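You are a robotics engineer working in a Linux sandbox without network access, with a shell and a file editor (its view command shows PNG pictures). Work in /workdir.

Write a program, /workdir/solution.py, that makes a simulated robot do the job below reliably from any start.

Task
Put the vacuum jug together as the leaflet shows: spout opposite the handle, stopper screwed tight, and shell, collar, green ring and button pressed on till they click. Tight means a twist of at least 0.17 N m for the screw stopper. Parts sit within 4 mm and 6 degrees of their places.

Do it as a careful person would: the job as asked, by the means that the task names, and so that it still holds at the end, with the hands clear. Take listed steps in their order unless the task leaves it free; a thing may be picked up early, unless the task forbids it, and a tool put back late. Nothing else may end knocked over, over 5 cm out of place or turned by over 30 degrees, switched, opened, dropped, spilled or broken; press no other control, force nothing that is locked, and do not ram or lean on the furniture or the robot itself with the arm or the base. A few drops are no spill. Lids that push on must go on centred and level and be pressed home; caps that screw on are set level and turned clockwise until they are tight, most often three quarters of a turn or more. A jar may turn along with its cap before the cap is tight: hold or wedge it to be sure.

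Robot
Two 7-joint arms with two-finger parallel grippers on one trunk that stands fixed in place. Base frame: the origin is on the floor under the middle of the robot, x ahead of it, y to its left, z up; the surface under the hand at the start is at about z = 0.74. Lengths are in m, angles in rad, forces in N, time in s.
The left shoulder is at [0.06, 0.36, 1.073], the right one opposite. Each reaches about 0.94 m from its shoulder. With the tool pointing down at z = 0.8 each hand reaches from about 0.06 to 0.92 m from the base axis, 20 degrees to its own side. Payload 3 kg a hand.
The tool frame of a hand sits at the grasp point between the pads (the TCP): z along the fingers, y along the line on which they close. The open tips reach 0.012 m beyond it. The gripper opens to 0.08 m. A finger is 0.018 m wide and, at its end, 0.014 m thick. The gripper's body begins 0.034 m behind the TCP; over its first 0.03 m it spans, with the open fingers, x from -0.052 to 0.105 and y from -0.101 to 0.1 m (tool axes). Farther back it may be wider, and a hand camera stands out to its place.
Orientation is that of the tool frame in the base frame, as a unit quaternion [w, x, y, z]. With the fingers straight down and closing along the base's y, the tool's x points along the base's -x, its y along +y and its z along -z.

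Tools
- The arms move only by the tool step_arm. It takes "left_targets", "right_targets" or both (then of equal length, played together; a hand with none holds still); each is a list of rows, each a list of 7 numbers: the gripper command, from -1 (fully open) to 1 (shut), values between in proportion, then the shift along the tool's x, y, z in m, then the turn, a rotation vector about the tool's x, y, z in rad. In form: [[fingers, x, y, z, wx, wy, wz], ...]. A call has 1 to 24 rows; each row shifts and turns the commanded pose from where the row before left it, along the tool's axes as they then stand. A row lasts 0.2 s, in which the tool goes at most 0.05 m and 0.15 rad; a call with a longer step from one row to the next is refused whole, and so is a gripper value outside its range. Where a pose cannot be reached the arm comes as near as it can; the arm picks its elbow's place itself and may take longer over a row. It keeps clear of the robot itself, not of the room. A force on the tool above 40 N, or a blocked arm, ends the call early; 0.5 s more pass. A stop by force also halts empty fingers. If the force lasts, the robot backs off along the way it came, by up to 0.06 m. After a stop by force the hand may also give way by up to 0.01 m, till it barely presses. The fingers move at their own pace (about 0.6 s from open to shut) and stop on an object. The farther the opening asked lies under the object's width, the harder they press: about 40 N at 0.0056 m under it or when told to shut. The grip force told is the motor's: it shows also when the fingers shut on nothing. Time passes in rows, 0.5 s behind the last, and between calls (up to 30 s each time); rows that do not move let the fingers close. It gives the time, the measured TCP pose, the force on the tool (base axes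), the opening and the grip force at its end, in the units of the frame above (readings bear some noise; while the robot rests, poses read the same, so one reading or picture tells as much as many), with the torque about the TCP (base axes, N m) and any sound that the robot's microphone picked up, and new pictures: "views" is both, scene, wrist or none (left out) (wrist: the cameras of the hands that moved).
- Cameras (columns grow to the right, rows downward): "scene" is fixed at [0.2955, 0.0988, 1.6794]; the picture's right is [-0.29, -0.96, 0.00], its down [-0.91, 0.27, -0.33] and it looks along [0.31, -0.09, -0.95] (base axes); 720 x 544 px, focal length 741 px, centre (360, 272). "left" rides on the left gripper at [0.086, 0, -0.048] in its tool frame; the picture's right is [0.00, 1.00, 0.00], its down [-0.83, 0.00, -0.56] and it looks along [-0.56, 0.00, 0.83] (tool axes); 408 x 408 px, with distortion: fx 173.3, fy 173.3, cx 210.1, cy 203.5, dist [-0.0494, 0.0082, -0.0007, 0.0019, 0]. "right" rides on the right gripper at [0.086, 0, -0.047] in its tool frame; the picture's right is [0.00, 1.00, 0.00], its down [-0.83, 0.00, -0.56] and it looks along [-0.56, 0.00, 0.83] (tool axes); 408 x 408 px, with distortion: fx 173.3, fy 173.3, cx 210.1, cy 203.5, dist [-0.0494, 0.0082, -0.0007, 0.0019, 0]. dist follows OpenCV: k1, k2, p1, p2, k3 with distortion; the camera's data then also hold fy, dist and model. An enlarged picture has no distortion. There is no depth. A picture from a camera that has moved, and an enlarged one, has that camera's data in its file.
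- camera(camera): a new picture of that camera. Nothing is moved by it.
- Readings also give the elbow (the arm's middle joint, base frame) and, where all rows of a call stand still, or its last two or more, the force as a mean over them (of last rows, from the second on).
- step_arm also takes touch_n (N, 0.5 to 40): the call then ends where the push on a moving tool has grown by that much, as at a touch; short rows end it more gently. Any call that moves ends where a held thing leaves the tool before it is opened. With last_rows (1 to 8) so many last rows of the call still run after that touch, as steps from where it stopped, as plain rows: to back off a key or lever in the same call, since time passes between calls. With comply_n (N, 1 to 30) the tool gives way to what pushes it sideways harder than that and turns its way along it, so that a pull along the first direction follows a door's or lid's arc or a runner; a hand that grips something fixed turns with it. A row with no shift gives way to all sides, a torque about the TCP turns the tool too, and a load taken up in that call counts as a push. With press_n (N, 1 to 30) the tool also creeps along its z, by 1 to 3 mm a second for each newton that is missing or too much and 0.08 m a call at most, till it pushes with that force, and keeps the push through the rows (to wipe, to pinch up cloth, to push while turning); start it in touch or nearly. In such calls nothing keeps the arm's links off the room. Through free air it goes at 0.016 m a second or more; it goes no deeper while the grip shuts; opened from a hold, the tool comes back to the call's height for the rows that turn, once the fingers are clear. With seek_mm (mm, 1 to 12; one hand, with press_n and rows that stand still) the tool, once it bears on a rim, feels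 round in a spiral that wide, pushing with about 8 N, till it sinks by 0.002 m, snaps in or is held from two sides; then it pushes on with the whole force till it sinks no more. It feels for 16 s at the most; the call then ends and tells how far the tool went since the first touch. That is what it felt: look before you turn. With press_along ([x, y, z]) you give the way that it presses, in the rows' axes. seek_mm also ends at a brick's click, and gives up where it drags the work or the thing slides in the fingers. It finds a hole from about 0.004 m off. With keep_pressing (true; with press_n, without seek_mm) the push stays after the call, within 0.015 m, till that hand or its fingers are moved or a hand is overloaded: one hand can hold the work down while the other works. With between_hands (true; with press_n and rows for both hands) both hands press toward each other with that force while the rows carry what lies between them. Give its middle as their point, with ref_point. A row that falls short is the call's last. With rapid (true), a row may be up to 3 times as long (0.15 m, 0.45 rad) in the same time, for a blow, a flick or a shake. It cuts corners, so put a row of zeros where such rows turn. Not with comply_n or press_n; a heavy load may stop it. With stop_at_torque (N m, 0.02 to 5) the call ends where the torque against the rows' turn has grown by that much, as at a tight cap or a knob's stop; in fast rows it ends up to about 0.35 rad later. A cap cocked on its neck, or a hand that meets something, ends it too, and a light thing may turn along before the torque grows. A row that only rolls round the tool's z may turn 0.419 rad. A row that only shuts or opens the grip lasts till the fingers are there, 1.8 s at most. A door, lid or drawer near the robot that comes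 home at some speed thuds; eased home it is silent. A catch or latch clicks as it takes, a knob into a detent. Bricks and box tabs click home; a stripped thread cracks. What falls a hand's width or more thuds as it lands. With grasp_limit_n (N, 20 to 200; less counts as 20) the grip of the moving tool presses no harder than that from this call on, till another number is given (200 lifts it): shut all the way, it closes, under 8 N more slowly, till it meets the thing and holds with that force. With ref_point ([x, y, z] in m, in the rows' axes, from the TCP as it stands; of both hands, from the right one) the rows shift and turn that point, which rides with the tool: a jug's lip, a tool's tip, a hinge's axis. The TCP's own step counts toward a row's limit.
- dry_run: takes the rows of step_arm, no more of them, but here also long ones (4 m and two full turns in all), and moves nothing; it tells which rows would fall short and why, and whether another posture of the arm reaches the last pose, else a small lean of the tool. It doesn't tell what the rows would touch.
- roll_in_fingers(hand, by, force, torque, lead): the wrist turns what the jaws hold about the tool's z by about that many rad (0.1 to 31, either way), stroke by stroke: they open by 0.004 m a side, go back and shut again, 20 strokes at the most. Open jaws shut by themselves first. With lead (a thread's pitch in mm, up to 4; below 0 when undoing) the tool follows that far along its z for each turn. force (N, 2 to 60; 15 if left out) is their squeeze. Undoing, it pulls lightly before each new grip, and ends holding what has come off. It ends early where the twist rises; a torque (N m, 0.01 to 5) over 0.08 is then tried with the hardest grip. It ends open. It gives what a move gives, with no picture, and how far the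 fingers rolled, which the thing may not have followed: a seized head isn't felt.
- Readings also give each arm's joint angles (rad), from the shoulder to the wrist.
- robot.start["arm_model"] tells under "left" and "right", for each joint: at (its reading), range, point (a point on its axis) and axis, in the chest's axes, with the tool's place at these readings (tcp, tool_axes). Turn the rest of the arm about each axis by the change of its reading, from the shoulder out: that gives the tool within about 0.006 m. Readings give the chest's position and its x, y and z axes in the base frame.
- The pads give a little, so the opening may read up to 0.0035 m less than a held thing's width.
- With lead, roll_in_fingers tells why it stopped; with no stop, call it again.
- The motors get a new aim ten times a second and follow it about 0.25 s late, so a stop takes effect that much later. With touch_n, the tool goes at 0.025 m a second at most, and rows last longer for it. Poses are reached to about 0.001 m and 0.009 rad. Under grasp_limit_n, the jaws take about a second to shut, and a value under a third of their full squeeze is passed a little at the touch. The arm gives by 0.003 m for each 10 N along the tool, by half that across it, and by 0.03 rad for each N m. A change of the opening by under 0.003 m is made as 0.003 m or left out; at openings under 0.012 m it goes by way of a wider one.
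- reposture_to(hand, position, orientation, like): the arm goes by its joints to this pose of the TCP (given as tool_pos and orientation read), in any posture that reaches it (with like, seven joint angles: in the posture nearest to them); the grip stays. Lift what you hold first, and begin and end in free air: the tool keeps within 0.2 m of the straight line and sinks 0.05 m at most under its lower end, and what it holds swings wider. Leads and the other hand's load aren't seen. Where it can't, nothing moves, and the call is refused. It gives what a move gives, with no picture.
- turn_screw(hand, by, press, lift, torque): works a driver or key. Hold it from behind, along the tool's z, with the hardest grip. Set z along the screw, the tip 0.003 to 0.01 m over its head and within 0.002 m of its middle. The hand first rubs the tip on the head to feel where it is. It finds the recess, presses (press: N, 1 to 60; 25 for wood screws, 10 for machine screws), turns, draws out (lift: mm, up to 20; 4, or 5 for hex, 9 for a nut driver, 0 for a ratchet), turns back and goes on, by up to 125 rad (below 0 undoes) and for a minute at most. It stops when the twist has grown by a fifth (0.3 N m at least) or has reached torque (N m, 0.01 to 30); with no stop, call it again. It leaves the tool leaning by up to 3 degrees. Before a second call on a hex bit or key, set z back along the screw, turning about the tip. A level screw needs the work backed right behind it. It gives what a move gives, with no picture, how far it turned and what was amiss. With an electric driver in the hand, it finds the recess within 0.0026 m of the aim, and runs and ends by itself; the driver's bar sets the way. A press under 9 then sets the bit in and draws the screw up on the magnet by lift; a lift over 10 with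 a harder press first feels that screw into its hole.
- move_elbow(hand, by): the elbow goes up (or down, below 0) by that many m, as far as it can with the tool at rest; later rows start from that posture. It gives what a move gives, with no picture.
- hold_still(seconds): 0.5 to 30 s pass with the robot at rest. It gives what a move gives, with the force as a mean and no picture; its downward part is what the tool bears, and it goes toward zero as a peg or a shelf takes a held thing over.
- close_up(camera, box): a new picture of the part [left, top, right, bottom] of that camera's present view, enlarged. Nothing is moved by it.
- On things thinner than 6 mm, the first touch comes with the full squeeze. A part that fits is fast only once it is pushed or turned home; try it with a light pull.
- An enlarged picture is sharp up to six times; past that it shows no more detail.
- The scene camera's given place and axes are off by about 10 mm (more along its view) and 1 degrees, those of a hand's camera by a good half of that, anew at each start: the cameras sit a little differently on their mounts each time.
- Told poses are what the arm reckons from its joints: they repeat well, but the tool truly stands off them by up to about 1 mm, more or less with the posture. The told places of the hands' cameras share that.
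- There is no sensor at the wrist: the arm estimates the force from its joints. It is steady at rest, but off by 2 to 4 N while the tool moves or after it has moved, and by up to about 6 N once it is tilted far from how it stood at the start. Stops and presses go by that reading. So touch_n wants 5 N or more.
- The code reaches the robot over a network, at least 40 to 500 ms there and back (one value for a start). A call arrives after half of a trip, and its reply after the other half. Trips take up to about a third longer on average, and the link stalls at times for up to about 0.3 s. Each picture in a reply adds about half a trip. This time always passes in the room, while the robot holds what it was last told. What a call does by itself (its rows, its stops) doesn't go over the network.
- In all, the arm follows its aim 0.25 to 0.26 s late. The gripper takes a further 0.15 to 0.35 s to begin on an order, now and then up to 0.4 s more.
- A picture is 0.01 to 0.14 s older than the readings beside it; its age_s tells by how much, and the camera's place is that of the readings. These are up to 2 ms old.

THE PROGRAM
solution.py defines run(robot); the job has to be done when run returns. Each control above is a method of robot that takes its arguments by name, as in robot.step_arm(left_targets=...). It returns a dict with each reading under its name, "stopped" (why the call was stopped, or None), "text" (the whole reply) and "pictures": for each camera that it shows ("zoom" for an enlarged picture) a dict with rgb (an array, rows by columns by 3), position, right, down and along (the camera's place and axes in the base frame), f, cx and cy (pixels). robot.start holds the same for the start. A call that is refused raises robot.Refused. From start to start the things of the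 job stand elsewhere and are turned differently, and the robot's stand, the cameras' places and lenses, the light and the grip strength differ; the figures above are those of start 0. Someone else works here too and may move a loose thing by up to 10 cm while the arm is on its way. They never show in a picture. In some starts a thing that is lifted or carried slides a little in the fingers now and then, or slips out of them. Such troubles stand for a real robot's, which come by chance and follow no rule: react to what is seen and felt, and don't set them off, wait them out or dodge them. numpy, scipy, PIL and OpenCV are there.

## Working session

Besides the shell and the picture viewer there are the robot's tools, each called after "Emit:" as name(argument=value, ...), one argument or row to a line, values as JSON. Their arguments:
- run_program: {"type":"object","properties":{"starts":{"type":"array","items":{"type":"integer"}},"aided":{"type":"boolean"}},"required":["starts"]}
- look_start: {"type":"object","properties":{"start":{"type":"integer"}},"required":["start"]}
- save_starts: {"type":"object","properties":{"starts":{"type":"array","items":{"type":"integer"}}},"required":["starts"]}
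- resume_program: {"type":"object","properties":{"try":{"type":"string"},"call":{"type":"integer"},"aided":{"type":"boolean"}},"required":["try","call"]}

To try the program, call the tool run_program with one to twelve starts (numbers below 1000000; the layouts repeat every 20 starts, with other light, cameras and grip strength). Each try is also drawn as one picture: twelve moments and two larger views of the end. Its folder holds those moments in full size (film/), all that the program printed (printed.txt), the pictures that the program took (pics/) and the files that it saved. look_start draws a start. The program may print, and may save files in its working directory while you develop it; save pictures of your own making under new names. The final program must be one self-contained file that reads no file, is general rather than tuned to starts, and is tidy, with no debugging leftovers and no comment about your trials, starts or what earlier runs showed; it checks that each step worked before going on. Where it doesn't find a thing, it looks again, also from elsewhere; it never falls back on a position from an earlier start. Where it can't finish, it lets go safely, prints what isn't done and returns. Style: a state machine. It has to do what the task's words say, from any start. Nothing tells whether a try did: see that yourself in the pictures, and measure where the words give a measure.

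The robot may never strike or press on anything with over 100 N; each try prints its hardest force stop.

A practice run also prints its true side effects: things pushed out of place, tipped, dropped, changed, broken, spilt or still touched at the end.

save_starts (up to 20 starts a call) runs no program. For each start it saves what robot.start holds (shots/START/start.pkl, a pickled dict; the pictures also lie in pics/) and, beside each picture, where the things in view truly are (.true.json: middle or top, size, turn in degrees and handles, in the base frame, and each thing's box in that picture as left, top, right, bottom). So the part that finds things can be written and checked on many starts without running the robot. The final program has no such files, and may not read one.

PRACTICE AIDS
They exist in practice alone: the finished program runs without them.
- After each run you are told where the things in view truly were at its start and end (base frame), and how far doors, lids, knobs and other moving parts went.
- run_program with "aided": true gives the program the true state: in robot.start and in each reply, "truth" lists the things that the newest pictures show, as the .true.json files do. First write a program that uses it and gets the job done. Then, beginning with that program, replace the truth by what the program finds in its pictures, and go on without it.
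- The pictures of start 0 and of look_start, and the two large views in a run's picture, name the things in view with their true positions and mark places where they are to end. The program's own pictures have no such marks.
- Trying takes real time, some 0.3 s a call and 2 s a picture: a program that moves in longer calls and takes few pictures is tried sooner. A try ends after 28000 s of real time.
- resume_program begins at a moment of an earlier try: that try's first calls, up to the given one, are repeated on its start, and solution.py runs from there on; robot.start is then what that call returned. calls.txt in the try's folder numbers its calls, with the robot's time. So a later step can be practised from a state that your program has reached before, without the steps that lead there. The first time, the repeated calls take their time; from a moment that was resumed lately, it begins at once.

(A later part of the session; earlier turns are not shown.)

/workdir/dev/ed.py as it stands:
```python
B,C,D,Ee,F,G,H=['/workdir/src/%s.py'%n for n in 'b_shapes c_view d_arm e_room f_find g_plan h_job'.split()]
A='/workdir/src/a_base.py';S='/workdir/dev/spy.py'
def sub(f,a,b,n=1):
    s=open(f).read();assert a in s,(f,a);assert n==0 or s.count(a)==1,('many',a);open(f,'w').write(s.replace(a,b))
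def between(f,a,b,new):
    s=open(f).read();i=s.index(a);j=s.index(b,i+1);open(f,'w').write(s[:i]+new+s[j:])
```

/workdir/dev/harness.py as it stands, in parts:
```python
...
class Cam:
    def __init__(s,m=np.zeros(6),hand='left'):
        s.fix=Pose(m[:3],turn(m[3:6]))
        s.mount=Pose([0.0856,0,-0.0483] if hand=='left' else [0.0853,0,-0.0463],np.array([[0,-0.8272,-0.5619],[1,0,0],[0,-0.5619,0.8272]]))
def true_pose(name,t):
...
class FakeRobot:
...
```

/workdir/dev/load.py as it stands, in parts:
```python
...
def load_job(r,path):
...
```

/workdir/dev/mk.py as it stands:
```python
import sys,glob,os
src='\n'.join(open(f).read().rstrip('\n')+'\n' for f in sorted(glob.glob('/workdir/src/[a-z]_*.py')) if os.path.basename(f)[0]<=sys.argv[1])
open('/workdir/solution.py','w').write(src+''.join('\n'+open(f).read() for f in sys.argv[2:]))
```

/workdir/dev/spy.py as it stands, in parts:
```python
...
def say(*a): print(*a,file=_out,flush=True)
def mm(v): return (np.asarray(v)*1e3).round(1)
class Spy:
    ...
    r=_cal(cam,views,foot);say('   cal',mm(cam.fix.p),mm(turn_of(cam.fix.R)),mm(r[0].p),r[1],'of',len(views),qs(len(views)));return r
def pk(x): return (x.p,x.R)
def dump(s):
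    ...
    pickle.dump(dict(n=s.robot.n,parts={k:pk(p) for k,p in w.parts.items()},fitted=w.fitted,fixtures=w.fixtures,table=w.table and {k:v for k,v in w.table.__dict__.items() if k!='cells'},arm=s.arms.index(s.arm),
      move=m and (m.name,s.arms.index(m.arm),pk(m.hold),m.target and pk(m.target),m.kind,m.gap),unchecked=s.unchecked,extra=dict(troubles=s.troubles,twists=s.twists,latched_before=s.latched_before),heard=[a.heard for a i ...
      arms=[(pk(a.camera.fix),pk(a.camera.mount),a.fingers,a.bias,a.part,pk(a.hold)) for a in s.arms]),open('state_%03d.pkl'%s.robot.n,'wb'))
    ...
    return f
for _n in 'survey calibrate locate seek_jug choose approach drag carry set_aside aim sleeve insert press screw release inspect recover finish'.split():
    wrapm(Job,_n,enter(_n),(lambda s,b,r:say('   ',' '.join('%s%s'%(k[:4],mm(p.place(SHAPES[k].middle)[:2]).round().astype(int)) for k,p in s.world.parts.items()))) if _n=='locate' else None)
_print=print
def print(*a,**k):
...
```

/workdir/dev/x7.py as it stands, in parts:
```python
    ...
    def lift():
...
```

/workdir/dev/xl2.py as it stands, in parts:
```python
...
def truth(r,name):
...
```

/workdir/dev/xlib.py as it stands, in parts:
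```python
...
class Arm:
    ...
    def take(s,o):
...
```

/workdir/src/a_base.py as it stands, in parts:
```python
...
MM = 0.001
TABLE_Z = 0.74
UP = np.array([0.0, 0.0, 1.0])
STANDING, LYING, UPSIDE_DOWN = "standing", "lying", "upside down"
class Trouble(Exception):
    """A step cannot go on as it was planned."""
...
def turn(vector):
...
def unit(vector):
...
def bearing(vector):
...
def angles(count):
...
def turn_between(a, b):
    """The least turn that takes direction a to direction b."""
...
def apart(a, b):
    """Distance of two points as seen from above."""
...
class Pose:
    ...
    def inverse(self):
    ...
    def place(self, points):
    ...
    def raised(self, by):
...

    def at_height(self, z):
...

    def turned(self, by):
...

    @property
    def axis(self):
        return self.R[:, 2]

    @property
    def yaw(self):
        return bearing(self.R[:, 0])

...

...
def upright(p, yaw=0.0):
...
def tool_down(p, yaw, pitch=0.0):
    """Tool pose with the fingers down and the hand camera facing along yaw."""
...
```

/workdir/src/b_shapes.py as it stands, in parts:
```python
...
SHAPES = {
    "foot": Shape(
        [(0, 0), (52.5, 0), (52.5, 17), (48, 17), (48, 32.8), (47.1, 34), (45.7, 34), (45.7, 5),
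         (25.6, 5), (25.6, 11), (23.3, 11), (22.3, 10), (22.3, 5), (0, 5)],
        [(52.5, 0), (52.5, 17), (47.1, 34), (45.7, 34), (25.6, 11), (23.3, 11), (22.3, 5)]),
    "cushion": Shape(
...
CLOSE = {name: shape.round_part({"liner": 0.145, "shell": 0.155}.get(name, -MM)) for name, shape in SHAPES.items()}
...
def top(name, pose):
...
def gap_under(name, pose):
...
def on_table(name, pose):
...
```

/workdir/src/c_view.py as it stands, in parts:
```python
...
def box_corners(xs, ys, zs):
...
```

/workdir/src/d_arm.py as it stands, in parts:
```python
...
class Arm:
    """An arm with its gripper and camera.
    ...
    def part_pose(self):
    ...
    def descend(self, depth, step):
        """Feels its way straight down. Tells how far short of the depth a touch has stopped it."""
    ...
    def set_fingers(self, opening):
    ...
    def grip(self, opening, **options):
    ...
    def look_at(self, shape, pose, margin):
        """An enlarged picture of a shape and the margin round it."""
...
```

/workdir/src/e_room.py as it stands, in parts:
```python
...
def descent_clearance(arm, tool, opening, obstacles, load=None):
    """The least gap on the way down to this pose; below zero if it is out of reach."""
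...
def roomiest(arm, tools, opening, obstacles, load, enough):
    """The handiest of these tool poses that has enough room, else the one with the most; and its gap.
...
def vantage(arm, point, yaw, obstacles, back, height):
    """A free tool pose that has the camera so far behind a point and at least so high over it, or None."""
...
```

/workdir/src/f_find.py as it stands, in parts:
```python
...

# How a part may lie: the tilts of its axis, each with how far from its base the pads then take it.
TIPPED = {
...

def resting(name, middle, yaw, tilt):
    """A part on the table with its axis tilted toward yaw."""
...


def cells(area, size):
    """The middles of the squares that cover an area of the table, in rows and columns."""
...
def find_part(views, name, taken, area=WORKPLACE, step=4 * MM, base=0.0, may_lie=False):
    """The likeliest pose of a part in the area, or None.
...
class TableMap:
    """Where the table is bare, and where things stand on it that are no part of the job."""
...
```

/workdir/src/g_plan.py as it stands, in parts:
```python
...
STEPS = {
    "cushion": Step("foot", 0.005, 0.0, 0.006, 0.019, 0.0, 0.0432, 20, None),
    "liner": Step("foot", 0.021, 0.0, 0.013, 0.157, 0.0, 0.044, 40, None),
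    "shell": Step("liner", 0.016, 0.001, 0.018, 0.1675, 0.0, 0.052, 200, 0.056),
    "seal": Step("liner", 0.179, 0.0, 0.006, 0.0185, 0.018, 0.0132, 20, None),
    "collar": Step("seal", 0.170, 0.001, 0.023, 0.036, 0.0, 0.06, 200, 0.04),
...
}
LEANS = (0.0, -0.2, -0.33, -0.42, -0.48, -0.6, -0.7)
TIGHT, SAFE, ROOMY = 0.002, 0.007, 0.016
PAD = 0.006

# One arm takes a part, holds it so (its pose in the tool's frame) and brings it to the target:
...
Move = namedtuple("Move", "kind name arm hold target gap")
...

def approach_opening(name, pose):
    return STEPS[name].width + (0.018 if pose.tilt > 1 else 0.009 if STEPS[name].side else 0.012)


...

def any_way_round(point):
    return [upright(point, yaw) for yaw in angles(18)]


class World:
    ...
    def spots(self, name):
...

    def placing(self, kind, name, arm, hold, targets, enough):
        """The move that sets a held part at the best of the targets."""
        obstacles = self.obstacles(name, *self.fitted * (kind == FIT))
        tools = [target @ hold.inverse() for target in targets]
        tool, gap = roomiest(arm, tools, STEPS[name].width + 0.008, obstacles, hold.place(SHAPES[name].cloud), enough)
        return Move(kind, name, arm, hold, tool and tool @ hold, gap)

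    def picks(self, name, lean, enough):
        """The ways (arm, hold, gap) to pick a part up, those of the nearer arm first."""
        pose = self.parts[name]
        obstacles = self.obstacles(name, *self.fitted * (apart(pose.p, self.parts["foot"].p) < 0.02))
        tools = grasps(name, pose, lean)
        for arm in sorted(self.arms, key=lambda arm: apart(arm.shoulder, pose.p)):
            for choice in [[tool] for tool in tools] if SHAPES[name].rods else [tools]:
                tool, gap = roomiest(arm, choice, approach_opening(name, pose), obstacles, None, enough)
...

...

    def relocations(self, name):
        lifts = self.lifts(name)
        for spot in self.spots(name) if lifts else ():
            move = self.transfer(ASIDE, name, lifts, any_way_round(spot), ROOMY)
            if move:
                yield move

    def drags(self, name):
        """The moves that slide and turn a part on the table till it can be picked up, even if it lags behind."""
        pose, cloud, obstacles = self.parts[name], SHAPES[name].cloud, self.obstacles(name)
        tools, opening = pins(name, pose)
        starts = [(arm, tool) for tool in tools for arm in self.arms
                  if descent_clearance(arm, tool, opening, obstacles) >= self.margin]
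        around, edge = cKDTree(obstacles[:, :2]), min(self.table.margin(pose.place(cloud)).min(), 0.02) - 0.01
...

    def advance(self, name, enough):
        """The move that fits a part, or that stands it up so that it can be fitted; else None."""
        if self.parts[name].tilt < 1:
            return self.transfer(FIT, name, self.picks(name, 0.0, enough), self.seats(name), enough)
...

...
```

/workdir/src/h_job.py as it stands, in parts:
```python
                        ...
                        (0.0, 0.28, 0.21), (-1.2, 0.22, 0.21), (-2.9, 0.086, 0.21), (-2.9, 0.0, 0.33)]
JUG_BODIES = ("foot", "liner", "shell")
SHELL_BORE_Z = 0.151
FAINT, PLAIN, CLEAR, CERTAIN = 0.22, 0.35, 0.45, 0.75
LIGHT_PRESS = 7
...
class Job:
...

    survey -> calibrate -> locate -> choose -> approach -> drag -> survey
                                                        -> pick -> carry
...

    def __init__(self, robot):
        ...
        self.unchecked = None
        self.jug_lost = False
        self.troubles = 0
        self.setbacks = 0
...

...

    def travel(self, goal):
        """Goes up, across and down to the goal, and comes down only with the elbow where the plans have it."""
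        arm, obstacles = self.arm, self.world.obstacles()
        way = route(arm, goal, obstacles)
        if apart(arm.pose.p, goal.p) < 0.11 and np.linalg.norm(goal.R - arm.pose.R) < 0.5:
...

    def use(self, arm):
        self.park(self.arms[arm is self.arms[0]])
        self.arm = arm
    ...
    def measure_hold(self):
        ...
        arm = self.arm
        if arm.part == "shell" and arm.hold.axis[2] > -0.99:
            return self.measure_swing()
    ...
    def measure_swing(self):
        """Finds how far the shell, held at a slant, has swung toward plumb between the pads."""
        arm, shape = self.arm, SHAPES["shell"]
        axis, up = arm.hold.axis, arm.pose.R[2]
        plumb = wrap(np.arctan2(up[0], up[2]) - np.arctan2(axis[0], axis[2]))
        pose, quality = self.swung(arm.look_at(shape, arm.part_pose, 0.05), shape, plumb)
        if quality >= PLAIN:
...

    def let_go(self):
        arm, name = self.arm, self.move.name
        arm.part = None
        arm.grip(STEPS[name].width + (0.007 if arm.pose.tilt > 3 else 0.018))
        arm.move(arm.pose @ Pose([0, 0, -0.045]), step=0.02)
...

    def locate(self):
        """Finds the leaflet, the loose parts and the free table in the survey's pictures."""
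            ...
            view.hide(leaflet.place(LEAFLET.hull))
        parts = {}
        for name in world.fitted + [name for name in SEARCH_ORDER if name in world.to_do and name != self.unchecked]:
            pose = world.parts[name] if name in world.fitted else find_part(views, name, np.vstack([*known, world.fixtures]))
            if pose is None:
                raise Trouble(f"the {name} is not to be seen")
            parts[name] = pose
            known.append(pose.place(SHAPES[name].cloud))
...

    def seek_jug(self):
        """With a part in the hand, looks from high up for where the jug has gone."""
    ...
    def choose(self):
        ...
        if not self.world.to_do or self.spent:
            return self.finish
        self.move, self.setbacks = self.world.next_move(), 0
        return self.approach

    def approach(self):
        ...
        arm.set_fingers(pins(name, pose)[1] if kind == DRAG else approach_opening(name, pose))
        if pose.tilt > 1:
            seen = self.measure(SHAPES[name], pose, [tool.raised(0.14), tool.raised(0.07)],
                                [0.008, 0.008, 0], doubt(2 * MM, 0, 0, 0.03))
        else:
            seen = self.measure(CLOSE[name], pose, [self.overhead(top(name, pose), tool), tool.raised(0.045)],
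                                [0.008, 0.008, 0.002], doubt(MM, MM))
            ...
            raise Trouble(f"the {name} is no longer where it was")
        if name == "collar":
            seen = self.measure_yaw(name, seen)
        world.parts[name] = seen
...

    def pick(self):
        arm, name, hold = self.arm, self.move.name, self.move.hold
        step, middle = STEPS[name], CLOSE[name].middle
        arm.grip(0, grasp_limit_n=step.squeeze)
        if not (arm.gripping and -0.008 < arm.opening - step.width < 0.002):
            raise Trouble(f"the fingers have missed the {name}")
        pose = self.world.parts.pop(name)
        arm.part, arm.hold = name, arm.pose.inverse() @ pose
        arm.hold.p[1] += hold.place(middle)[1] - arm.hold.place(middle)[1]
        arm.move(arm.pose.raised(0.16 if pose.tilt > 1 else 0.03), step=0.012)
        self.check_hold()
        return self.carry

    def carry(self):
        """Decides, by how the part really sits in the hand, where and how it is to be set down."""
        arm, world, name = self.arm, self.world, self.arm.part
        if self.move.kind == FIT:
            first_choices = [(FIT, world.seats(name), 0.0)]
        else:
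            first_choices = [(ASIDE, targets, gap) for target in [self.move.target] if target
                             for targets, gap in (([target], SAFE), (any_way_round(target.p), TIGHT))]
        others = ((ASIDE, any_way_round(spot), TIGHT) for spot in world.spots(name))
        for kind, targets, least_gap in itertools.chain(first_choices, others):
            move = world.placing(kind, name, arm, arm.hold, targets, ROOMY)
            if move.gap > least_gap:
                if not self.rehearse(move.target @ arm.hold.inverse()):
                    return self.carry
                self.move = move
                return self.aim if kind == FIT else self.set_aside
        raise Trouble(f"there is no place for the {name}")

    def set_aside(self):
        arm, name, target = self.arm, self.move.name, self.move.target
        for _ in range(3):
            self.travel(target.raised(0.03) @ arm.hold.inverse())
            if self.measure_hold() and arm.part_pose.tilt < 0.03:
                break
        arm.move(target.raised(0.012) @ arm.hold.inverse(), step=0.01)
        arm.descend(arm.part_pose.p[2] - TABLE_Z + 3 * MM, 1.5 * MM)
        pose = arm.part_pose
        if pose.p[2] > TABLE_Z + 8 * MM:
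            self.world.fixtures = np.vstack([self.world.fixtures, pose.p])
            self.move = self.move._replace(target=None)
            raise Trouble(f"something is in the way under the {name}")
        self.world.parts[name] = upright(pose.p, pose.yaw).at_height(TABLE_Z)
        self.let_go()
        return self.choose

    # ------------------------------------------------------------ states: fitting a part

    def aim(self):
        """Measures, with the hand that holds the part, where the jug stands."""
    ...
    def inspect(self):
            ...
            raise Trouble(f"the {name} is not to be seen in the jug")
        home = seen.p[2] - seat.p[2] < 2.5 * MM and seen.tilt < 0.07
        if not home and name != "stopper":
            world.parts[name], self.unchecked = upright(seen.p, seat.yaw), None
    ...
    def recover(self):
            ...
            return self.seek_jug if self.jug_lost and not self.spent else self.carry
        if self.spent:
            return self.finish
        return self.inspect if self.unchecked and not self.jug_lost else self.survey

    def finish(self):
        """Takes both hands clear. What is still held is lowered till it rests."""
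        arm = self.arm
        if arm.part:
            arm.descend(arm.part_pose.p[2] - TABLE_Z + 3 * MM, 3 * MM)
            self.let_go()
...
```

```bash
cd /workdir; cat > dev/e60.py <<'EOF'
from ed import *
# ---- f_find
between(F,'# How a part may lie','def resting','''# How a part may lie: the tilts of its axis, each with how far from its base it is then gripped.
TIPPED = {
    "liner": {1.571: 0.1575},
    "shell": {1.571: 0.1694},
    "seal": {np.pi: -0.0005},
    "collar": {1.571: 0.026, np.pi: 0.01},
    "basket": {1.459: 0.068},
    "stopper": {1.571: 0.027, 1.232: 0.027, np.pi: 0.019},
    "ring": {np.pi: -0.0035},
    "button": {1.0: 0.014, 1.571: 0.014, np.pi: 0.007},
}


''')
# ---- g_plan
between(G,'def approach_opening','def any_way_round','''def grasp_height(name, pose):
    if pose.stance == STANDING:
        return STEPS[name].grasp
    return TIPPED[name][min(TIPPED[name], key=lambda tilt: abs(tilt - pose.tilt))]


def grasp_width(name, pose):
    return 2 * SHAPES[name].radius if pose.stance == UPSIDE_DOWN else STEPS[name].width


def approach_opening(name, pose):
    by_wall = STEPS[name].side and pose.stance == STANDING
    return grasp_width(name, pose) + (0.018 if pose.stance == LYING else 0.009 if by_wall else 0.012)


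def slanted(hold):
    return abs(hold.axis[2]) < 0.99


def grasps(name, pose, lean):
    """The tool poses at which a part can be gripped. A lying one is taken at a slant, to be swung upright."""
    cloud, point = pose.place(SHAPES[name].cloud), pose.place(grasp_height(name, pose) * UP)
    floor = cloud[:, 2].min()
    if pose.stance == LYING:
        drawn_back = Pose([0, 0, -PAD * (name not in JUG_BODIES)])
        tools = [tool_down(point, bearing(pose.axis) + (side < 0) * np.pi, side * slant) @ drawn_back
                 for slant in (0.8, 0.55, 1.05) for side in (1, -1)]
        tools = [pose.turned(roll) @ pose.inverse() @ tool for roll in {lean, -lean} for tool in tools]
    else:
        yaws, side = angles(36), STEPS[name].side * (pose.stance == STANDING)
        if name == "collar" and pose.stance == UPSIDE_DOWN:
            yaws = pose.yaw + np.outer([1.57, 1.22, 1.92], [1, -1]).ravel()
        elif name == "collar":
            yaws = pose.yaw + np.add.outer([0, -0.35, 0.35, -0.7, 0.7], [np.pi, 0]).ravel()
        elif name == "shell":
            yaws = pose.yaw + np.outer([1.57, 2.0, 1.1, 2.5, 3.0], [1, -1]).ravel()
        point[2] = max(point[2] - PAD, floor + 2.5 * MM + PAD * np.cos(lean) + 0.009 * np.sin(abs(lean)))
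        tools = [tool_down(point, yaw, lean) @ Pose([0, y, -PAD]) for yaw in yaws for y in {side, -side}]
    tips = box_corners([-0.009, 0.009], np.array([-1, 1]) * (approach_opening(name, pose) / 2 + 0.014), [0.012])
    return [tool for tool in tools
            if ((cloud - tool.p) @ tool.axis).min() > -0.032 and tool.place(tips)[:, 2].min() > floor + MM]


def pins(name, pose):
    """The tool poses at which the fingertips can pin a part to the table and drag it, and their opening."""
    if name == "shell" and pose.stance == LYING:
        return [tool_down(pose.place(0.06 * UP) + 0.047 * UP, bearing(pose.axis) + flip, lean)
                for lean in (0.0, 0.15, -0.15, 0.3, -0.3) for flip in (0, np.pi)], Arm.WIDEST
    if name == "collar" and pose.stance == STANDING:
        return [tool_down(top(name, pose) + 0.012 * UP, yaw) for yaw in angles(36)], STEPS[name].pusher
    return [], 0.0


def eased(name, target, hold, by):
    """A pose on the table, tipped by so much that the hand which holds the part leans less."""
    way = unit(np.cross((target @ hold.inverse()).axis, -UP))
    return on_table(name, Pose(target.p, turn(by * way) @ target.R)) if by else target


''')
sub(G,'PAD = 0.006\n','PAD = 0.006\n')
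sub(H,'JUG_BODIES = ("foot", "liner", "shell")\n','')
sub(G,'LEANS = (','JUG_BODIES = ("foot", "liner", "shell")\nLEANS = (')
between(G,'    def placing','    def picks','''    def placing(self, kind, name, arm, hold, targets, enough):
        """The move that sets a held part at the best of the targets. A squat part may be let go a little tipped."""
        obstacles, load = self.obstacles(name, *self.fitted * (kind == FIT)), hold.place(SHAPES[name].cloud)
        opening = max(STEPS[name].width, arm.opening * (arm.part == name)) + 0.008
        for by in (0.0, 0.15, 0.3) if kind == ASIDE and slanted(hold) and SHAPES[name].height < 0.05 else (0.0,):
            tools = [eased(name, target, hold, by) @ hold.inverse() for target in targets]
            tool, gap = roomiest(arm, tools, opening, obstacles, load, enough)
            if tool:
                break
        return Move(kind, name, arm, hold, tool and tool @ hold, gap)

''')
sub(G,'if SHAPES[name].rods else [tools]:','if SHAPES[name].rods or pose.stance == LYING else [tools]:')
between(G,'    def relocations','    def drags','''    def relocations(self, name):
        """The moves that leave a part standing at a free spot. If it is upside down, the other hand sets it there."""
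        lifts = self.lifts(name)
        for spot in self.spots(name) if lifts else ():
            if self.parts[name].stance == UPSIDE_DOWN:
                arm, hold, gap = max(lifts, key=lambda lift: min(lift[2], ROOMY))
                move = Move(ASIDE, name, arm, hold, upright(spot), gap)
            else:
                move = self.transfer(ASIDE, name, lifts, any_way_round(spot), ROOMY)
            if move:
                yield move

''')
sub(G,'if self.parts[name].tilt < 1:','if self.parts[name].stance == STANDING:')
# ---- h_job
between(H,'    survey -> calibrate -> locate','    """\n\n    def __init__','''    survey -> calibrate -> locate -> (examine) -> choose -> approach -> drag -> survey
                                                                     -> pick -> (hand_over) -> carry
    carry -> set_aside -> choose
          -> aim -> (sleeve) -> insert -> press, release or screw and release -> inspect -> choose
    Trouble in any state leads to recover, and the last state is finish.

    unchecked names a part that has been let go in the jug and not yet been seen there.
    upset names the parts that may have tipped over, each with the places where it was sought in vain.
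''')
sub(H,'        self.jug_lost = False\n        self.troubles = 0','        self.upset = {}\n        self.jug_lost = False\n        self.troubles = 0')
sub(H,'SHELL_BORE_Z = 0.151\n','EXAMINATION_STATIONS = [(0.0, 0.0), (0.6, 0.09), (-0.9, 0.09), (1.5, 0.09), (-1.8, 0.05), (0.3, 0.16)]\nMEETING = np.array([0.5, 0.0, 1.15])\nSHELL_BORE_Z = 0.151\n')
sub(H,'''        if arm.part == "shell" and arm.hold.axis[2] > -0.99:''','''        if slanted(arm.hold) and SHAPES[arm.part].height > 0.05:''')
sub(H,'''        """Finds how far the shell, held at a slant, has swung toward plumb between the pads."""
        arm, shape = self.arm, SHAPES["shell"]''','''        """Finds how far a tall part, held at a slant, has swung toward plumb between the pads."""
        arm, shape = self.arm, SHAPES[self.arm.part]''')
sub(H,'arm.look_at(shape, arm.part_pose, 0.05), shape, plumb)','arm.look_at(shape, arm.part_pose, 0.3 * shape.height), shape, plumb)')
sub(H,'arm.grip(STEPS[name].width + (0.007','arm.grip(max(STEPS[name].width, arm.opening) + (0.007')
sub(H,'''    def locate(self):''','''    def find_loose(self, name, taken):
        """Looks in the views for a loose part: where the parts usually stand, then all over the table."""
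        table, pose = self.world.table, None
        if not self.upset.get(name):
            pose = find_part(self.views, name, taken, may_lie=name == "shell" or name in self.upset)
        if pose is None and table:
            taken = np.vstack([taken, *self.upset.setdefault(name, [])])
            pose = find_part(self.views, name, taken, table.outline, may_lie=True)
        if pose is None:
            self.upset[name] = []
            raise Trouble(f"the {name} is not to be seen")
        return pose

    def locate(self):''')
sub(H,'''        parts = {}
        for name in world.fitted +''','''        parts = {}
        self.upset = {**{name: [] for name, pose in world.parts.items() if pose.stance != STANDING}, **self.upset}
        for name in world.fitted +''')
sub(H,'''else find_part(views, name, np.vstack([*known, world.fixtures]))
            if pose is None:
                raise Trouble(f"the {name} is not to be seen")
''','''else self.find_loose(name, np.vstack([*known, world.fixtures]))
''')
sub(H,'''    def seek_jug(self):''','''    def examine(self):
        """Looks from close by how a small part that may have tipped over has come to rest."""
        world, name = self.world, self.doubtful[0]
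        shape = SHAPES[name]
        spot = upright(world.parts[name].place(shape.middle)).at_height(TABLE_Z)
        views = []
        for arm in sorted(self.arms, key=lambda arm: apart(arm.shoulder, spot.p)):
            for swing, back in EXAMINATION_STATIONS:
                yaw = bearing(spot.p - arm.shoulder) + arm.sign * swing
                tool = len(views) < 3 and vantage(arm, spot.p, yaw, world.obstacles(), back, 0.15)
                if tool:
                    self.use(arm)
                    self.travel(tool)
                    views.append(arm.look_at(shape, spot, 0.03))
        pose, quality = find_stance(views, name, spot.p) if views else (None, 0.0)
        if quality < CLEAR:
            self.upset[name].append(spot.p)
            raise Trouble(f"what was taken for the {name} is something else")
        world.parts[name] = pose
        del self.upset[name]
        return self.choose

    def seek_jug(self):''')
sub(H,'''    @property
    def spent(self):''','''    @property
    def doubtful(self):
        """The upset parts that are too small for the survey to tell how they lie."""
        return [name for name in self.upset if name in TIPPED and name not in JUG_BODIES]

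    @property
    def spent(self):''')
sub(H,'''            return self.finish
        self.move, self.setbacks = self.world.next_move(), 0''','''            return self.finish
        if self.doubtful:
            return self.examine
        self.move, self.setbacks = self.world.next_move(), 0''')
sub(H,'        if pose.tilt > 1:\n            seen','        if pose.stance == LYING:\n            seen')
sub(H,'''            seen = self.measure(CLOSE[name], pose, [self.overhead(top(name, pose), tool), tool.raised(0.045)],''','''            summit = max(pose.p, top(name, pose), key=lambda point: point[2])
            seen = self.measure(CLOSE[name], pose, [self.overhead(summit, tool), tool.raised(0.045)],''')
sub(H,'''        if name == "collar":
            seen = self.measure_yaw''','''        if name == "collar" and pose.stance == STANDING:
            seen = self.measure_yaw''')
between(H,'    def pick(self):','    def carry','''    def pick(self):
        arm, name, hold = self.arm, self.move.name, self.move.hold
        pose, middle = self.world.parts[name], CLOSE[name].middle
        self.take(arm, name, grasp_width(name, pose), pose)
        arm.hold.p[1] += hold.place(middle)[1] - arm.hold.place(middle)[1]
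        del self.world.parts[name]
        self.upset.pop(name, None)
        arm.move(arm.pose.raised(0.03 + 0.8 * SHAPES[name].height * (pose.stance == LYING)), step=0.012)
        self.check_hold()
        return self.carry

    def hand_over(self):
        """Turns a part over: the hands meet face to face in free air, and the other one takes it by its top."""
        giver, name = self.arm, self.arm.part
        taker = self.other(giver)
        waiting = {arm: tool_down(MEETING + [0, 0.2 * arm.sign, 0.05], np.pi / 4) for arm in self.arms}
        across = {arm: Pose(MEETING, turn([-arm.sign * np.pi / 2, 0, 0]) @ waiting[arm].R) for arm in self.arms}
        taker.set_fingers(2 * SHAPES[name].radius + 0.018)
        for self.arm in (taker, giver):
            self.travel(waiting[self.arm])
        self.check_hold()
        grasp, back = STEPS[name].grasp * UP, Pose([0, 0, -0.07])
        offer = Pose(MEETING, across[giver].R @ turn_between(giver.hold.axis, UP)) @ Pose(-giver.hold.place(grasp))
        try:
            giver.move(offer)
            reach = Pose(giver.part_pose.place(grasp), across[taker].R)
            taker.move(reach @ back)
            taker.move(reach, step=0.015)
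            self.take(taker, name, 2 * SHAPES[name].radius, giver.part_pose)
            self.arm, giver.part = taker, None
        finally:
            empty = self.other(self.arm)
            empty.grip(2 * SHAPES[name].radius + 0.018)
            empty.move(empty.pose @ back, step=0.02)
            empty.move(waiting[empty])
            self.arm.move(waiting[self.arm])
        self.use(taker)
        self.check_hold()
        return self.carry

''')
sub(H,'''    def use(self, arm):
        self.park(self.arms[arm is self.arms[0]])''','''    def other(self, arm):
        return self.arms[arm is self.arms[0]]

    def use(self, arm):
        self.park(self.other(arm))''')
sub(H,'''    def let_go(self):''','''    def take(self, arm, name, width, pose):
        arm.grip(0, grasp_limit_n=STEPS[name].squeeze)
        if not (arm.gripping and -0.008 < arm.opening - width < 0.002):
            raise Trouble(f"the fingers have missed the {name}")
        arm.part, arm.hold = name, arm.pose.inverse() @ pose

    def let_go(self):''')
sub(H,'''        arm, world, name = self.arm, self.world, self.arm.part
        if self.move.kind == FIT:''','''        arm, world, name = self.arm, self.world, self.arm.part
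        if arm.hold.axis[2] > 0.5:
            return self.hand_over
        if self.move.kind == FIT:''')
between(H,'    def set_aside','    # ------------------------------------------------------------ states: fitting','''    def set_aside(self):
        arm, name, target = self.arm, self.move.name, self.move.target
        for _ in range(3):
            self.travel(target.raised(0.03) @ arm.hold.inverse())
            if self.measure_hold() and np.linalg.norm(arm.part_pose.axis - target.axis) < 0.03:
                break
        arm.move(target.raised(0.012) @ arm.hold.inverse(), step=0.01)
        arm.descend(gap_under(name, arm.part_pose) + 3 * MM, 1.5 * MM)
        pose = arm.part_pose
        if gap_under(name, pose) > 8 * MM:
            self.world.fixtures = np.vstack([self.world.fixtures, pose.p])
            self.move = self.move._replace(target=None)
            raise Trouble(f"something is in the way under the {name}")
        self.world.parts[name] = upright(pose.p, pose.yaw).at_height(TABLE_Z)
        if slanted(arm.hold):
            self.upset[name] = []
        self.let_go()
        return self.choose

''')
sub(H,'''        home = seen.p[2] - seat.p[2] < 2.5 * MM and seen.tilt < 0.07
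''','''        unpressed = self.upset.pop(name, None) is not None and STEPS[name].pusher is not None
        home = seen.p[2] - seat.p[2] < 2.5 * MM and seen.tilt < 0.07 and not unpressed
''')
sub(H,'''        if self.spent:
            return self.finish
        return self.inspect if''','''        if self.spent:
            return self.finish
        if self.move and self.move.name in self.world.to_do and not self.unchecked:
            name = self.move.name
            self.upset.setdefault(name, [])
            if name not in self.world.parts and self.move.kind == FIT and apart(arm.pose.p, self.move.target.p) < 0.03:
                self.unchecked, self.setbacks = name, 1
        return self.inspect if''')
sub(H,'arm.descend(arm.part_pose.p[2] - TABLE_Z + 3 * MM, 3 * MM)','arm.descend(gap_under(arm.part, arm.part_pose) + 3 * MM, 3 * MM)')
sub(S,"'survey calibrate locate seek_jug","'survey calibrate locate examine hand_over seek_jug")
sub(S,"def pk(x)","""_fs=find_stance
def find_stance(views,name,middle):
    p,q=_fs(views,name,middle);say('   stance',name,'tilt %.2f q %.2f'%(p.tilt,q),mm(p.place(SHAPES[name].middle)),'yaw %.0f'%np.degrees(p.yaw),'v%d'%(len(_views)-1));return p,q
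def pk(x)""")
sub(S,"extra=dict(troubles","extra=dict(upset=s.upset,troubles")
sub(S,"'%s%s'%(k[:4],mm(p.place(SHAPES[k].middle)[:2]).round().astype(int))","'%s%s%s'%(k[:4],mm(p.place(SHAPES[k].middle)[:2]).round().astype(int),'/'*int(p.tilt>.5))")
EOF
cd dev; python3 e60.py; cd ..; python3 dev/mk.py h; cat dev/harness.py | head -40; (cd dev; python3 t16.py 0 > /tmp/p0 & python3 t16.py 1 > /tmp/p1; wait); cat /tmp/p0 /tmp/p1
```

```text
import sys,glob,pickle,json,os,time,re
import numpy as np,cv2
np.set_printoptions(suppress=True,precision=3,linewidth=170)
def source(upto='z'):
    return '\n'.join(open(f).read().rstrip('\n')+'\n' for f in sorted(glob.glob('/workdir/src/[a-z]_*.py')) if os.path.basename(f)[0]<=upto)
exec(compile(source(),'solution.py','exec'))
from sheet import sheet
NAMES={'jug foot':'foot','liner cushion':'cushion','mirrored flask liner':'liner','neck seal':'seal','tea leaf basket':'basket','steel jug shell':'shell','spout collar':'collar','screw stopper':'stopper','marker ring':'ring','pouring button':'button'}
LONG={v:k for k,v in NAMES.items()}
class Cam:
    def __init__(s,m=np.zeros(6),hand='left'):
        s.fix=Pose(m[:3],turn(m[3:6]))
        s.mount=Pose([0.0856,0,-0.0483] if hand=='left' else [0.0853,0,-0.0463],np.array([[0,-0.8272,-0.5619],[1,0,0],[0,-0.5619,0.8272]]))
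def true_pose(name,t):
    a=np.radians(t['yaw']);c=np.array(t['centre'])
    if name=='shell' and t['tilt']>45:
        ax=heading(a-np.pi/2);h=-heading(a)*np.cos(0.49)-UP*np.sin(0.49);mid=c-0.0245*h;mid[2]=0.7925
        return Pose(mid-0.084*ax,np.column_stack([-h,np.cross(ax,-h),ax]))
    c=c+heading(a)*{'shell':0.0245,'collar':-0.01}.get(name,0);c[2]=t['foot_top_z'][0]
    return upright(c,a)
def overlay(view,shape,pose,img=None,col=(0,255,255),k=2,apart=5):
    if img is None: img=cv2.resize(view.raw[:,:,::-1],None,fx=k,fy=k,interpolation=cv2.INTER_CUBIC)
    _,px,_,_=view.edges_of(shape,pose,apart)
    for u,c in zip(px,view.clear[view.index(px)]):
        q=np.round((u+0.5)*k-0.5).astype(int)
        if 0<=q[0]<img.shape[1] and 0<=q[1]<img.shape[0]: img[q[1]:q[1]+2,q[0]:q[0]+2]=col if c else (255,0,255)
    return img
def box_cloud(pose,size,sp=0.012):
    ax=[np.linspace(-s/2,s/2,int(s/sp)+2) for s in size];g=np.stack(np.meshgrid(*ax,indexing='ij'),-1).reshape(-1,3)
    return pose.place(g[(np.abs(g)>np.array(size)/2-1e-6).any(1)&(g[:,2]>-size[2]/2+1e-6)])
def true_fixtures(things):
    out=[]
    for t in things:
        if t['name']=='jug leaflet':
            a=np.radians(t['yaw']);w=heading(a);b=heading(a+np.pi/2);c=np.array(t['centre']);c[2]=0.74;f=c-0.097*b
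            out.append(np.array([f+u*w+v*(0.134*b+0.265*UP) for u in np.linspace(-.21,.21,36) for v in np.linspace(0,1,25)]))
        elif 'board' in t['name']:
            c=np.array(t['centre']);c[2]=0.825
            out.append(box_cloud(upright(c),(0.09,0.32,0.17),0.015))
    return np.vstack(out) if out else np.zeros((0,3))
0 BASK[ 0.4  -0.07]R22 BUTT[ 0.5  -0.33]R11 cushR10 lineL30 SHEL[0.46 0.15]/R13 shelL30 sealL14 collR30 baskR30 stopL30 ringR30 buttR30 5s max 1
2 SEAL[ 0.38 -0.09]L16 BUTT[ 0.54 -0.21]L7 cushL8 lineL30 SHEL[0.4  0.21]/L23 shelL30 sealR16 collR16 baskR30 stopL22 ringR30 buttR19 4s max 2
4 SEAL[0.32 0.05]R10 cushR19 lineL30 SHEL[0.58 0.21]/L30 shelL30 sealL25 collL29 baskR30 stopR28 ringR18 buttR30 2s max 1
6 cushR22 lineL30 SHEL[0.46 0.17]/L23 shelL30 sealL19 collR30 baskR21 stopR30 ringR15 buttR23 1s max 0
8 SHEL[0.45 0.33]/@L7 cushR16 lineL30 SHEL[0.38 0.21]/L30 shelL30 sealR14 collR30 baskR30 stopL18 ringR21 buttR30 7s max 5
10 COLL[ 0.74 -0.15]R24 cushR17 lineL30 RING[0.62 0.09]/R17 SHEL[0.38 0.09]/L10 shelL30 sealL17 collR13 baskL29 stopR30 ringL27 buttR12 15s max 5
12 CUSH[ 0.58 -0.23]/L8 SEAL[ 0.58 -0.09]L18 COLL[ 0.42 -0.31]/R11 cushR20 lineL28 shelL19 sealR18 collR17 baskR30 stopL20 ringR30 buttL30 5s max 2
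14 SHEL[ 0.56 -0.27]/L10 BUTT[0.38 0.17]L21 cushR19 lineL30 shelR30 sealR17 collL29 baskR30 stopR30 ringR30 buttL30 3s max 1
16 COLL[ 0.63 -0.16]@R7 cushL30 lineL30 SHEL[0.38 0.21]/L30 shelL30 sealL18 collR15 baskR30 stopR18 ringR26 buttR30 6s max 5
18 BASK[ 0.28 -0.11]R30 BUTT[ 0.26 -0.21]/L19 cushR17 lineL30 SHEL[0.56 0.13]/L30 shelL30 sealR15 collR30 baskR30 stopL27 ringL28 buttL30 4s max 2
1 COLL[ 0.52 -0.19]R17 RING[ 0.4  -0.39]R16 cushL21 lineL30 SHEL[0.38 0.17]/L30 shelL30 sealR18 collR17 baskR19 stopL30 ringR30 buttR13 5s max 2
3 SHEL[0.38 0.29]/@R7 cushL20 lineL30 SHEL[0.32 0.29]/L30 shelR30 sealR30 collR26 baskR19 stopL24 ringR30 buttR20 6s max 5
5 cushR15 lineL30 SHEL[ 0.64 -0.17]/L26 shelR30 sealL19 collR26 baskR30 stopR20 ringR30 buttL18 2s max 0
7 cushL18 lineL29 SHEL[0.72 0.05]/L30 shelL17 sealR30 collR14 baskR27 stopR30 ringR27 buttL30 1s max 0
9 cushR16 lineL29 SHEL[ 0.62 -0.11]/L17 shelR21 sealR24 collR30 baskR7 stopR20 ringL17 buttR30 2s max 0
11 BASK[ 0.4  -0.41]R30 cushL18 lineL30 SHEL[ 0.34 -0.57]/R30 shelR30 sealR26 collR30 baskR30 stopR30 ringR20 buttR16 3s max 2
13 RING[ 0.48 -0.43]R17 cushR17 lineL30 BUTT[0.68 0.07]R17 SHEL[0.44 0.21]/L29 shelL25 sealL30 collL30 baskR30 stopR12 ringR30 buttL30 14s max 5
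15 CUSH[ 0.66 -0.09]/R8 SHEL[ 0.42 -0.31]/L9 cushR11 lineL30 shelR30 sealR30 collL25 baskR12 stopL17 ringR30 buttL30 4s max 1
17 cushL19 lineL30 SHEL[0.46 0.23]/L21 shelL30 sealL22 collL30 baskL30 stopL30 ringL12 buttL30 3s max 1
19 cushR7 lineL30 SHEL[0.5  0.13]/L30 shelL30 sealR23 collR17 baskR16 stopR30 ringR10 buttR22 2s max 0
```

```bash
cd /workdir; cat > dev/e61.py <<'EOF'
from ed import *
sub(H,'''    def travel(self, goal):''','''    def travel(self, goal, arm=None):''')
sub(H,'''        arm, obstacles = self.arm, self.world.obstacles()
        way = route''','''        arm, obstacles = arm or self.arm, self.world.obstacles()
        way = route''')
sub(H,'''        for self.arm in (taker, giver):
            self.travel(waiting[self.arm])
''','''        for arm in (giver, taker):
            self.travel(waiting[arm], arm)
''')
EOF
cd dev; python3 e61.py; cd ..
cat > dev/x25.py <<'EOF'

def until(j,state,stop=('choose','recover','finish')):
    while state and state.__name__ not in stop:
        try: state=state()
        except (Trouble,j.robot.Refused) as t: print(state.__name__,t);return False
    return True
def show(j,r,names):
    for n in names:
        t=truth(r,n);print('truth',n,t and (t['centre'],t['yaw'],t['tilt']))
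def run(robot):
    r=Spy(robot);j=load_job(r,'/workdir/runs/051_start118/state_067.pkl');w=j.world
    for k,p in dict(seal=(.683,-.019),collar=(.58,.048),ring=(.564,-.256),basket=(.302,-.085)).items(): w.parts[k]=upright([*p,TABLE_Z])
    j.upset={k:[] for k in ('collar','ring','basket','button','seal')};j.move=None
    try:
        until(j,j.survey)
        while j.doubtful:
            if not until(j,j.examine): return
        dump(j);print('dumped',r.n)
        for name in ('ring','basket','collar','button'):
            w.margin=SAFE;j.move=next(w.relocations(name),None)
            if not j.move: print('no move',name);continue
            ok=until(j,j.approach);show(j,r,[name]);dump(j);print('dumped',r.n)
            if not ok: break
    finally: pickle.dump(_views,open('views.pkl','wb'));pickle.dump(_joints,open('joints.pkl','wb'))
EOF
python3 dev/mk.py h dev/spy.py dev/load.py dev/xl2.py dev/x25.py
```

```text
(no output)
```

Emit:
resume_program(
  try="056_start118",
  call=174,
  aided=true,
)

```text
start 118: the program ran to its end; ended at 673 s after 164 calls; force stops 0; side effects: none; picture: runs/059_start118/film.png
truly, at the start (base frame, m): jug foot middle [0.46, -0.024, 0.757], turned 168.0 degrees; liner cushion middle [0.428, -0.173, 0.748], turned 87.0 degrees; mirrored flask liner middle [0.499, 0.178, 0.822], turned -17.0 degrees; neck seal middle [0.555, -0.284, 0.747], turned 174.0 degrees; tea leaf basket middle [0.361, -0.205, 0.781], turned 11.0 degrees; steel jug shell middle [0.355, 0.203, 0.781], turned 174.0 degrees; spout collar middle [0.535, -0.162, 0.763], turned 125.0 degrees; screw stopper middle [0.299, 0.056, 0.762], turned 26.0 degrees; marker ring middle [0.331, -0.285, 0.745], turned -70.0 degrees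; pouring button middle [0.252, -0.238, 0.751], turned -41.0 degrees; oval serving board middle [0.568, -0.56, 0.832], turned -90.0 degrees; oval serving board middle [0.626, -0.56, 0.832], turned -90.0 degrees; oval serving board middle [0.684, -0.56, 0.832], turned -90.0 degrees; board holder middle [0.654, -0.56, 0.777], turned -90.0 degrees; oval serving board middle [0.742, -0.56, 0.832], turned -90.0 degrees
truly, at the end (base frame, m): jug foot middle [0.509, -0.109, 0.757], turned 169.0 degrees; liner cushion middle [0.428, -0.173, 0.748], turned 87.0 degrees; mirrored flask liner middle [0.499, 0.178, 0.822], turned -17.0 degrees; neck seal middle [0.683, -0.019, 0.747], turned -171.0 degrees; tea leaf basket middle [0.302, -0.106, 0.782], turned 92.0 degrees; steel jug shell middle [0.355, 0.203, 0.781], turned 174.0 degrees; spout collar middle [0.553, -0.266, 0.763], turned 0.0 degrees; screw stopper middle [0.299, 0.056, 0.762], turned 26.0 degrees; marker ring middle [0.302, -0.266, 0.745], turned 136.0 degrees; pouring button middle [0.62, -0.149, 0.753], turned -157.0 degrees; oval serving board middle [0.569, -0.561, 0.832], turned -90.0 degrees; oval serving board middle [0.626, -0.56, 0.832], turned -90.0 degrees; board holder middle [0.654, -0.56, 0.777], turned -90.0 degrees; oval serving board middle [0.684, -0.56, 0.832], turned -90.0 degrees; jug leaflet middle [0.821, -0.071, 0.873], turned -82.0 degrees; oval serving board middle [0.742, -0.56, 0.832], turned -90.0 degrees
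dumped 62
truth ring ([0.302, -0.266, 0.745], 136.0, 0)
dumped 99
truth basket ([0.302, -0.106, 0.782], 92.0, 0)
dumped 124
solution.py:2081: RuntimeWarning: invalid value encountered in arccos
  say('%s c%d t%.0f'%(name,s.robot.n,s.robot.t),*([m.name,m.arm.side,'fits' if m.kind==FIT else m.kind+str(m.target.p[:2]),'gap %d'%(m.gap*1e3),'lean %.2f'%np.arccos(min(1,-m.hold.axis[2]))] if name in('approach','aim','set_aside') else []))
truth collar ([0.553, -0.266, 0.763], 0.0, 0)
dumped 164
no move button
```

```bash
cd /workdir; cat runs/059_start118/log.txt
```

```text
survey c3 t335
locate c25 t368
    foot[459 -24] seal[682 -21] ring[ 562 -255] butt[ 618 -153] cush[ 426 -175] shel[332 206]/ line[497 178] coll[570  23] stop[298  55] bask[300 -94]/
examine c25 t368
   stance collar tilt 3.14 q 0.75 [571.9  24.8 763.5] yaw 91 v10
examine c34 t417
   stance ring tilt 3.14 q 0.77 [ 563.6 -254.1  745.5] yaw -180 v13
examine c42 t434
   stance basket tilt 1.46 q 0.79 [301.1 -93.4 758.2] yaw 91 v16
examine c48 t445
   stance button tilt 1.00 q 0.81 [ 619.9 -150.5  752.8] yaw -90 v19
examine c55 t457
   stance seal tilt 0.00 q 0.92 [683.3 -20.6 747. ] yaw -0 v22
!! dumped 62
approach c62 t472 ring right aside[ 0.54 -0.27] gap 28 lean 3.14
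   measure ring [0.1 0.  0.1] z11.1 tilt 3.142 q 0.72 0.72 0.69 0.72 0.77 v24
   descend 34.9 short -0.1 F1.5
   hold [-0.   0.  -0.4] [-0.1 -1.6  0. ] w45.1 q 0.68 v25
carry c72 t487
hand_over c72 t487
   hold [-0. -0.  0.] [ 0.4  1.8 -0. ] w45.1 q 0.71 v26
   hold [ 0.   0.2 -2.2] [-3.  -8.1 -0. ] w44.8 q 0.52 v27
carry c86 t520
set_aside c87 t520 ring left aside[ 0.3  -0.27] gap 30 lean 0.01
   UNWIND left [ 0.22 -0.06  1.23] [ 1.16 -0.34  0.04  2.02  0.01  1.47  0.15]
   hold [0.  0.2 0.1] [ 1.8 -2.1 -0. ] w44.8 q 0.59 v28
      # 95 touch z12.6 F3.0 w44.8
      # 96 touch z12.4 F1.8 w44.8
   descend 15.4 short 2.8 F1.8
!! truth ring ([0.302, -0.266, 0.745], 136.0, 0)
!! dumped 99
approach c99 t546 basket right aside[ 0.3  -0.11] gap 10 lean 0.91
   UNWIND left [0.44 0.6  1.23] [-0.53 -0.35 -0.02  2.03 -0.01  1.45 -0.04]
   measure basket [0.  0.8 0. ] z13.6 tilt 1.459 q 0.76 0.76 0.68 0.77 0.78 v30
   descend 35.2 short 0.2 F1.6
   hold [-0.4 -0.2 -0. ] [-0.4 -2.6  0.9] w7.0 q 0.76 v31
carry c115 t577
set_aside c116 t577 basket right aside[ 0.3  -0.11] gap 19 lean 0.91
   hold [-0.2  0.1  0.1] [-2.6  3.9  1.3] w7.0 q 0.68 v32
      # 120 touch z72.2 F3.0 w7.0
      # 121 touch z72.2 F2.7 w7.0
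   descend 15.1 short 3.2 F2.7
!! truth basket ([0.302, -0.106, 0.782], 92.0, 0)
!! dumped 124
approach c124 t590 collar left aside[ 0.54 -0.27] gap 26 lean nan
   measure collar [ 0.3 -0.1 -0.1] z46.9 tilt 3.142 q 0.68 0.68 0.45 0.67 0.41 v34
   descend 35.3 short 0.1 F3.5
   hold [ 0.  -0.1 -1.3] [ 9.3 -0.1  5.5] w59.5 q 0.56 0.86 v35
carry c139 t618
hand_over c139 t618
   hold [-0. -0.  1.] [ -2.5   2.6 -10.2] w59.5 q 0.57 0.79 v36
   hold [-0.  -0.1 -2.2] [-8.2  5.8 -0.4] w58.9 q 0.85 0.45 v37
carry c155 t660
set_aside c156 t660 collar right aside[ 0.54 -0.27] gap 23 lean 0.01
   hold [-0. -0. -0.] [ 0.2 -0.1 -3.1] w58.9 q 0.84 0.85 v38
      # 161 touch z32.4 F0.0 w58.9
   descend 14.5 short 2.6 F0.0
!! truth collar ([0.553, -0.266, 0.763], 0.0, 0)
!! dumped 164
!! no move button
```

View /workdir/runs/059_start118/film.png

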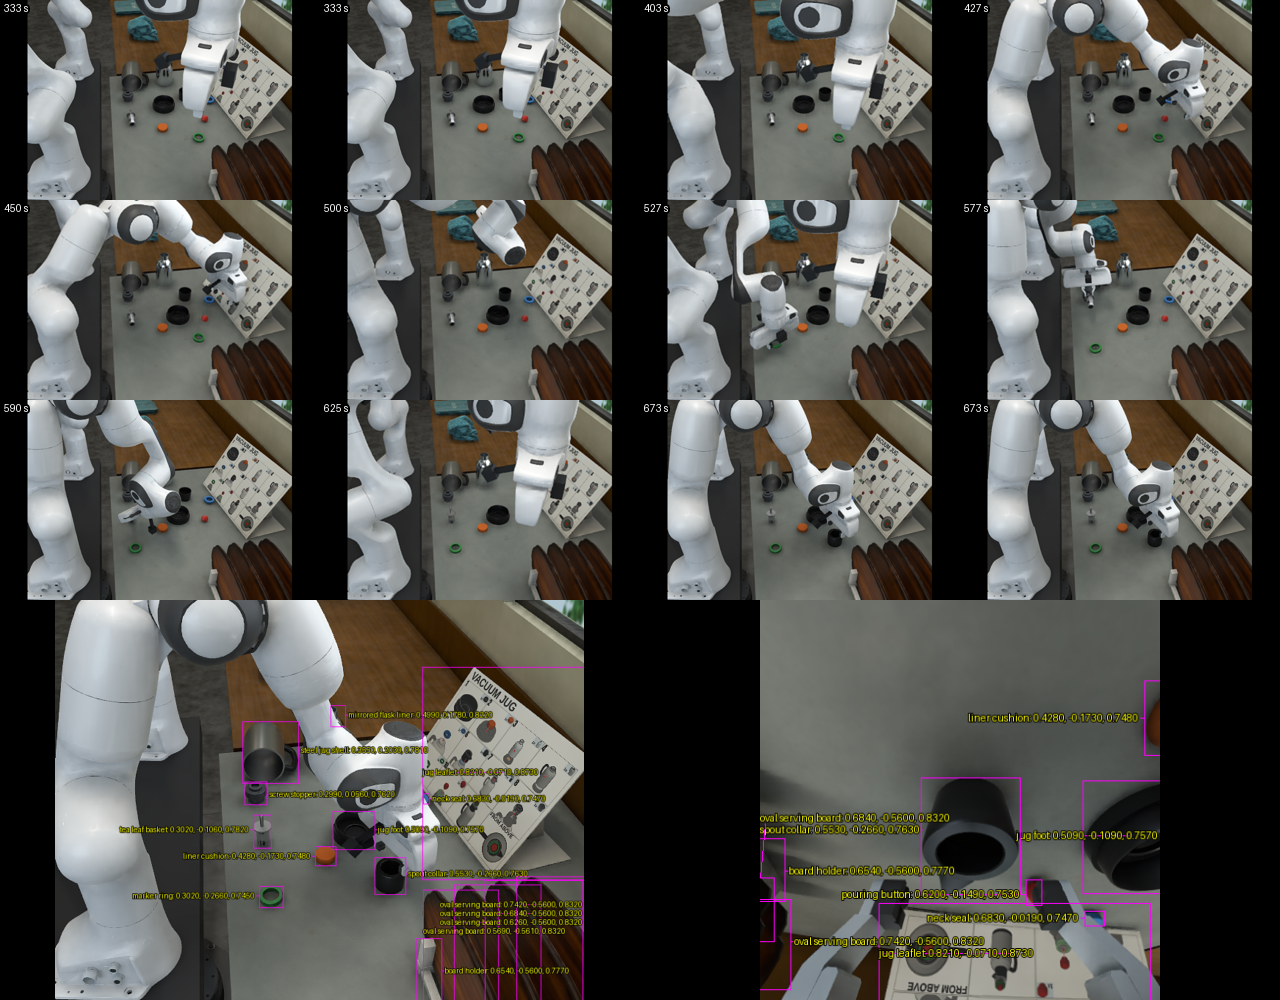

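```bash
cd /workdir/dev; cat > t30.py <<'EOF'
from harness import *
def loadw(path,i=18):
    d=pickle.load(open(path,'rb'));P=lambda x:Pose(*x)
    r=FakeRobot(i);arms=[Arm(r,'left'),Arm(r,'right')];w=World(arms)
    w.parts={k:P(p) for k,p in d['parts'].items()};w.fitted=d['fitted'];w.fixtures=d['fixtures']
    w.table=TableMap.__new__(TableMap);w.table.__dict__.update(d['table']);w.table.cells=cells(TableMap.AREA,TableMap.CELL)
    return w
if __name__=='__main__':
    w=loadw('/workdir/runs/059_start118/state_164.pkl');n='button';p=w.parts[n]
    for lean in LEANS:
        for t in grasps(n,p,lean):
            print(lean,t.axis.round(2),t.R[:,0].round(2),[round(descent_clearance(a,t,approach_opening(n,p),w.obstacles(n))*1e3) for a in w.arms],[round(descent_clearance(a,t,approach_opening(n,p),w.fixtures)*1e3) for a in w.arms],[round(descent_clearance(a,t,approach_opening(n,p),w.fixtures[:1])*1e3) for a in w.arms])
EOF
python3 t30.py
```

```text
0.0 [-0.01  0.72 -0.7 ] [-0.01  0.7   0.72] [-1000, 0] [-1000, 17] [-1000, 30]
0.0 [-0.01  0.72 -0.7 ] [ 0.01 -0.7  -0.72] [-1000, 0] [-1000, 0] [-1000, 0]
0.0 [-0.    0.52 -0.85] [-0.01  0.85  0.52] [-1000, 2] [-1000, 30] [-1000, 30]
0.0 [-0.    0.52 -0.85] [ 0.01 -0.85 -0.52] [-1000, 0] [-1000, 0] [-1000, 0]
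0.0 [-0.01  0.87 -0.5 ] [-0.    0.5   0.87] [-1000, 0] [-1000, 0] [-1000, 0]
0.0 [-0.01  0.87 -0.5 ] [ 0.   -0.5  -0.87] [-1000, 0] [-1000, 0] [-1000, 0]
```

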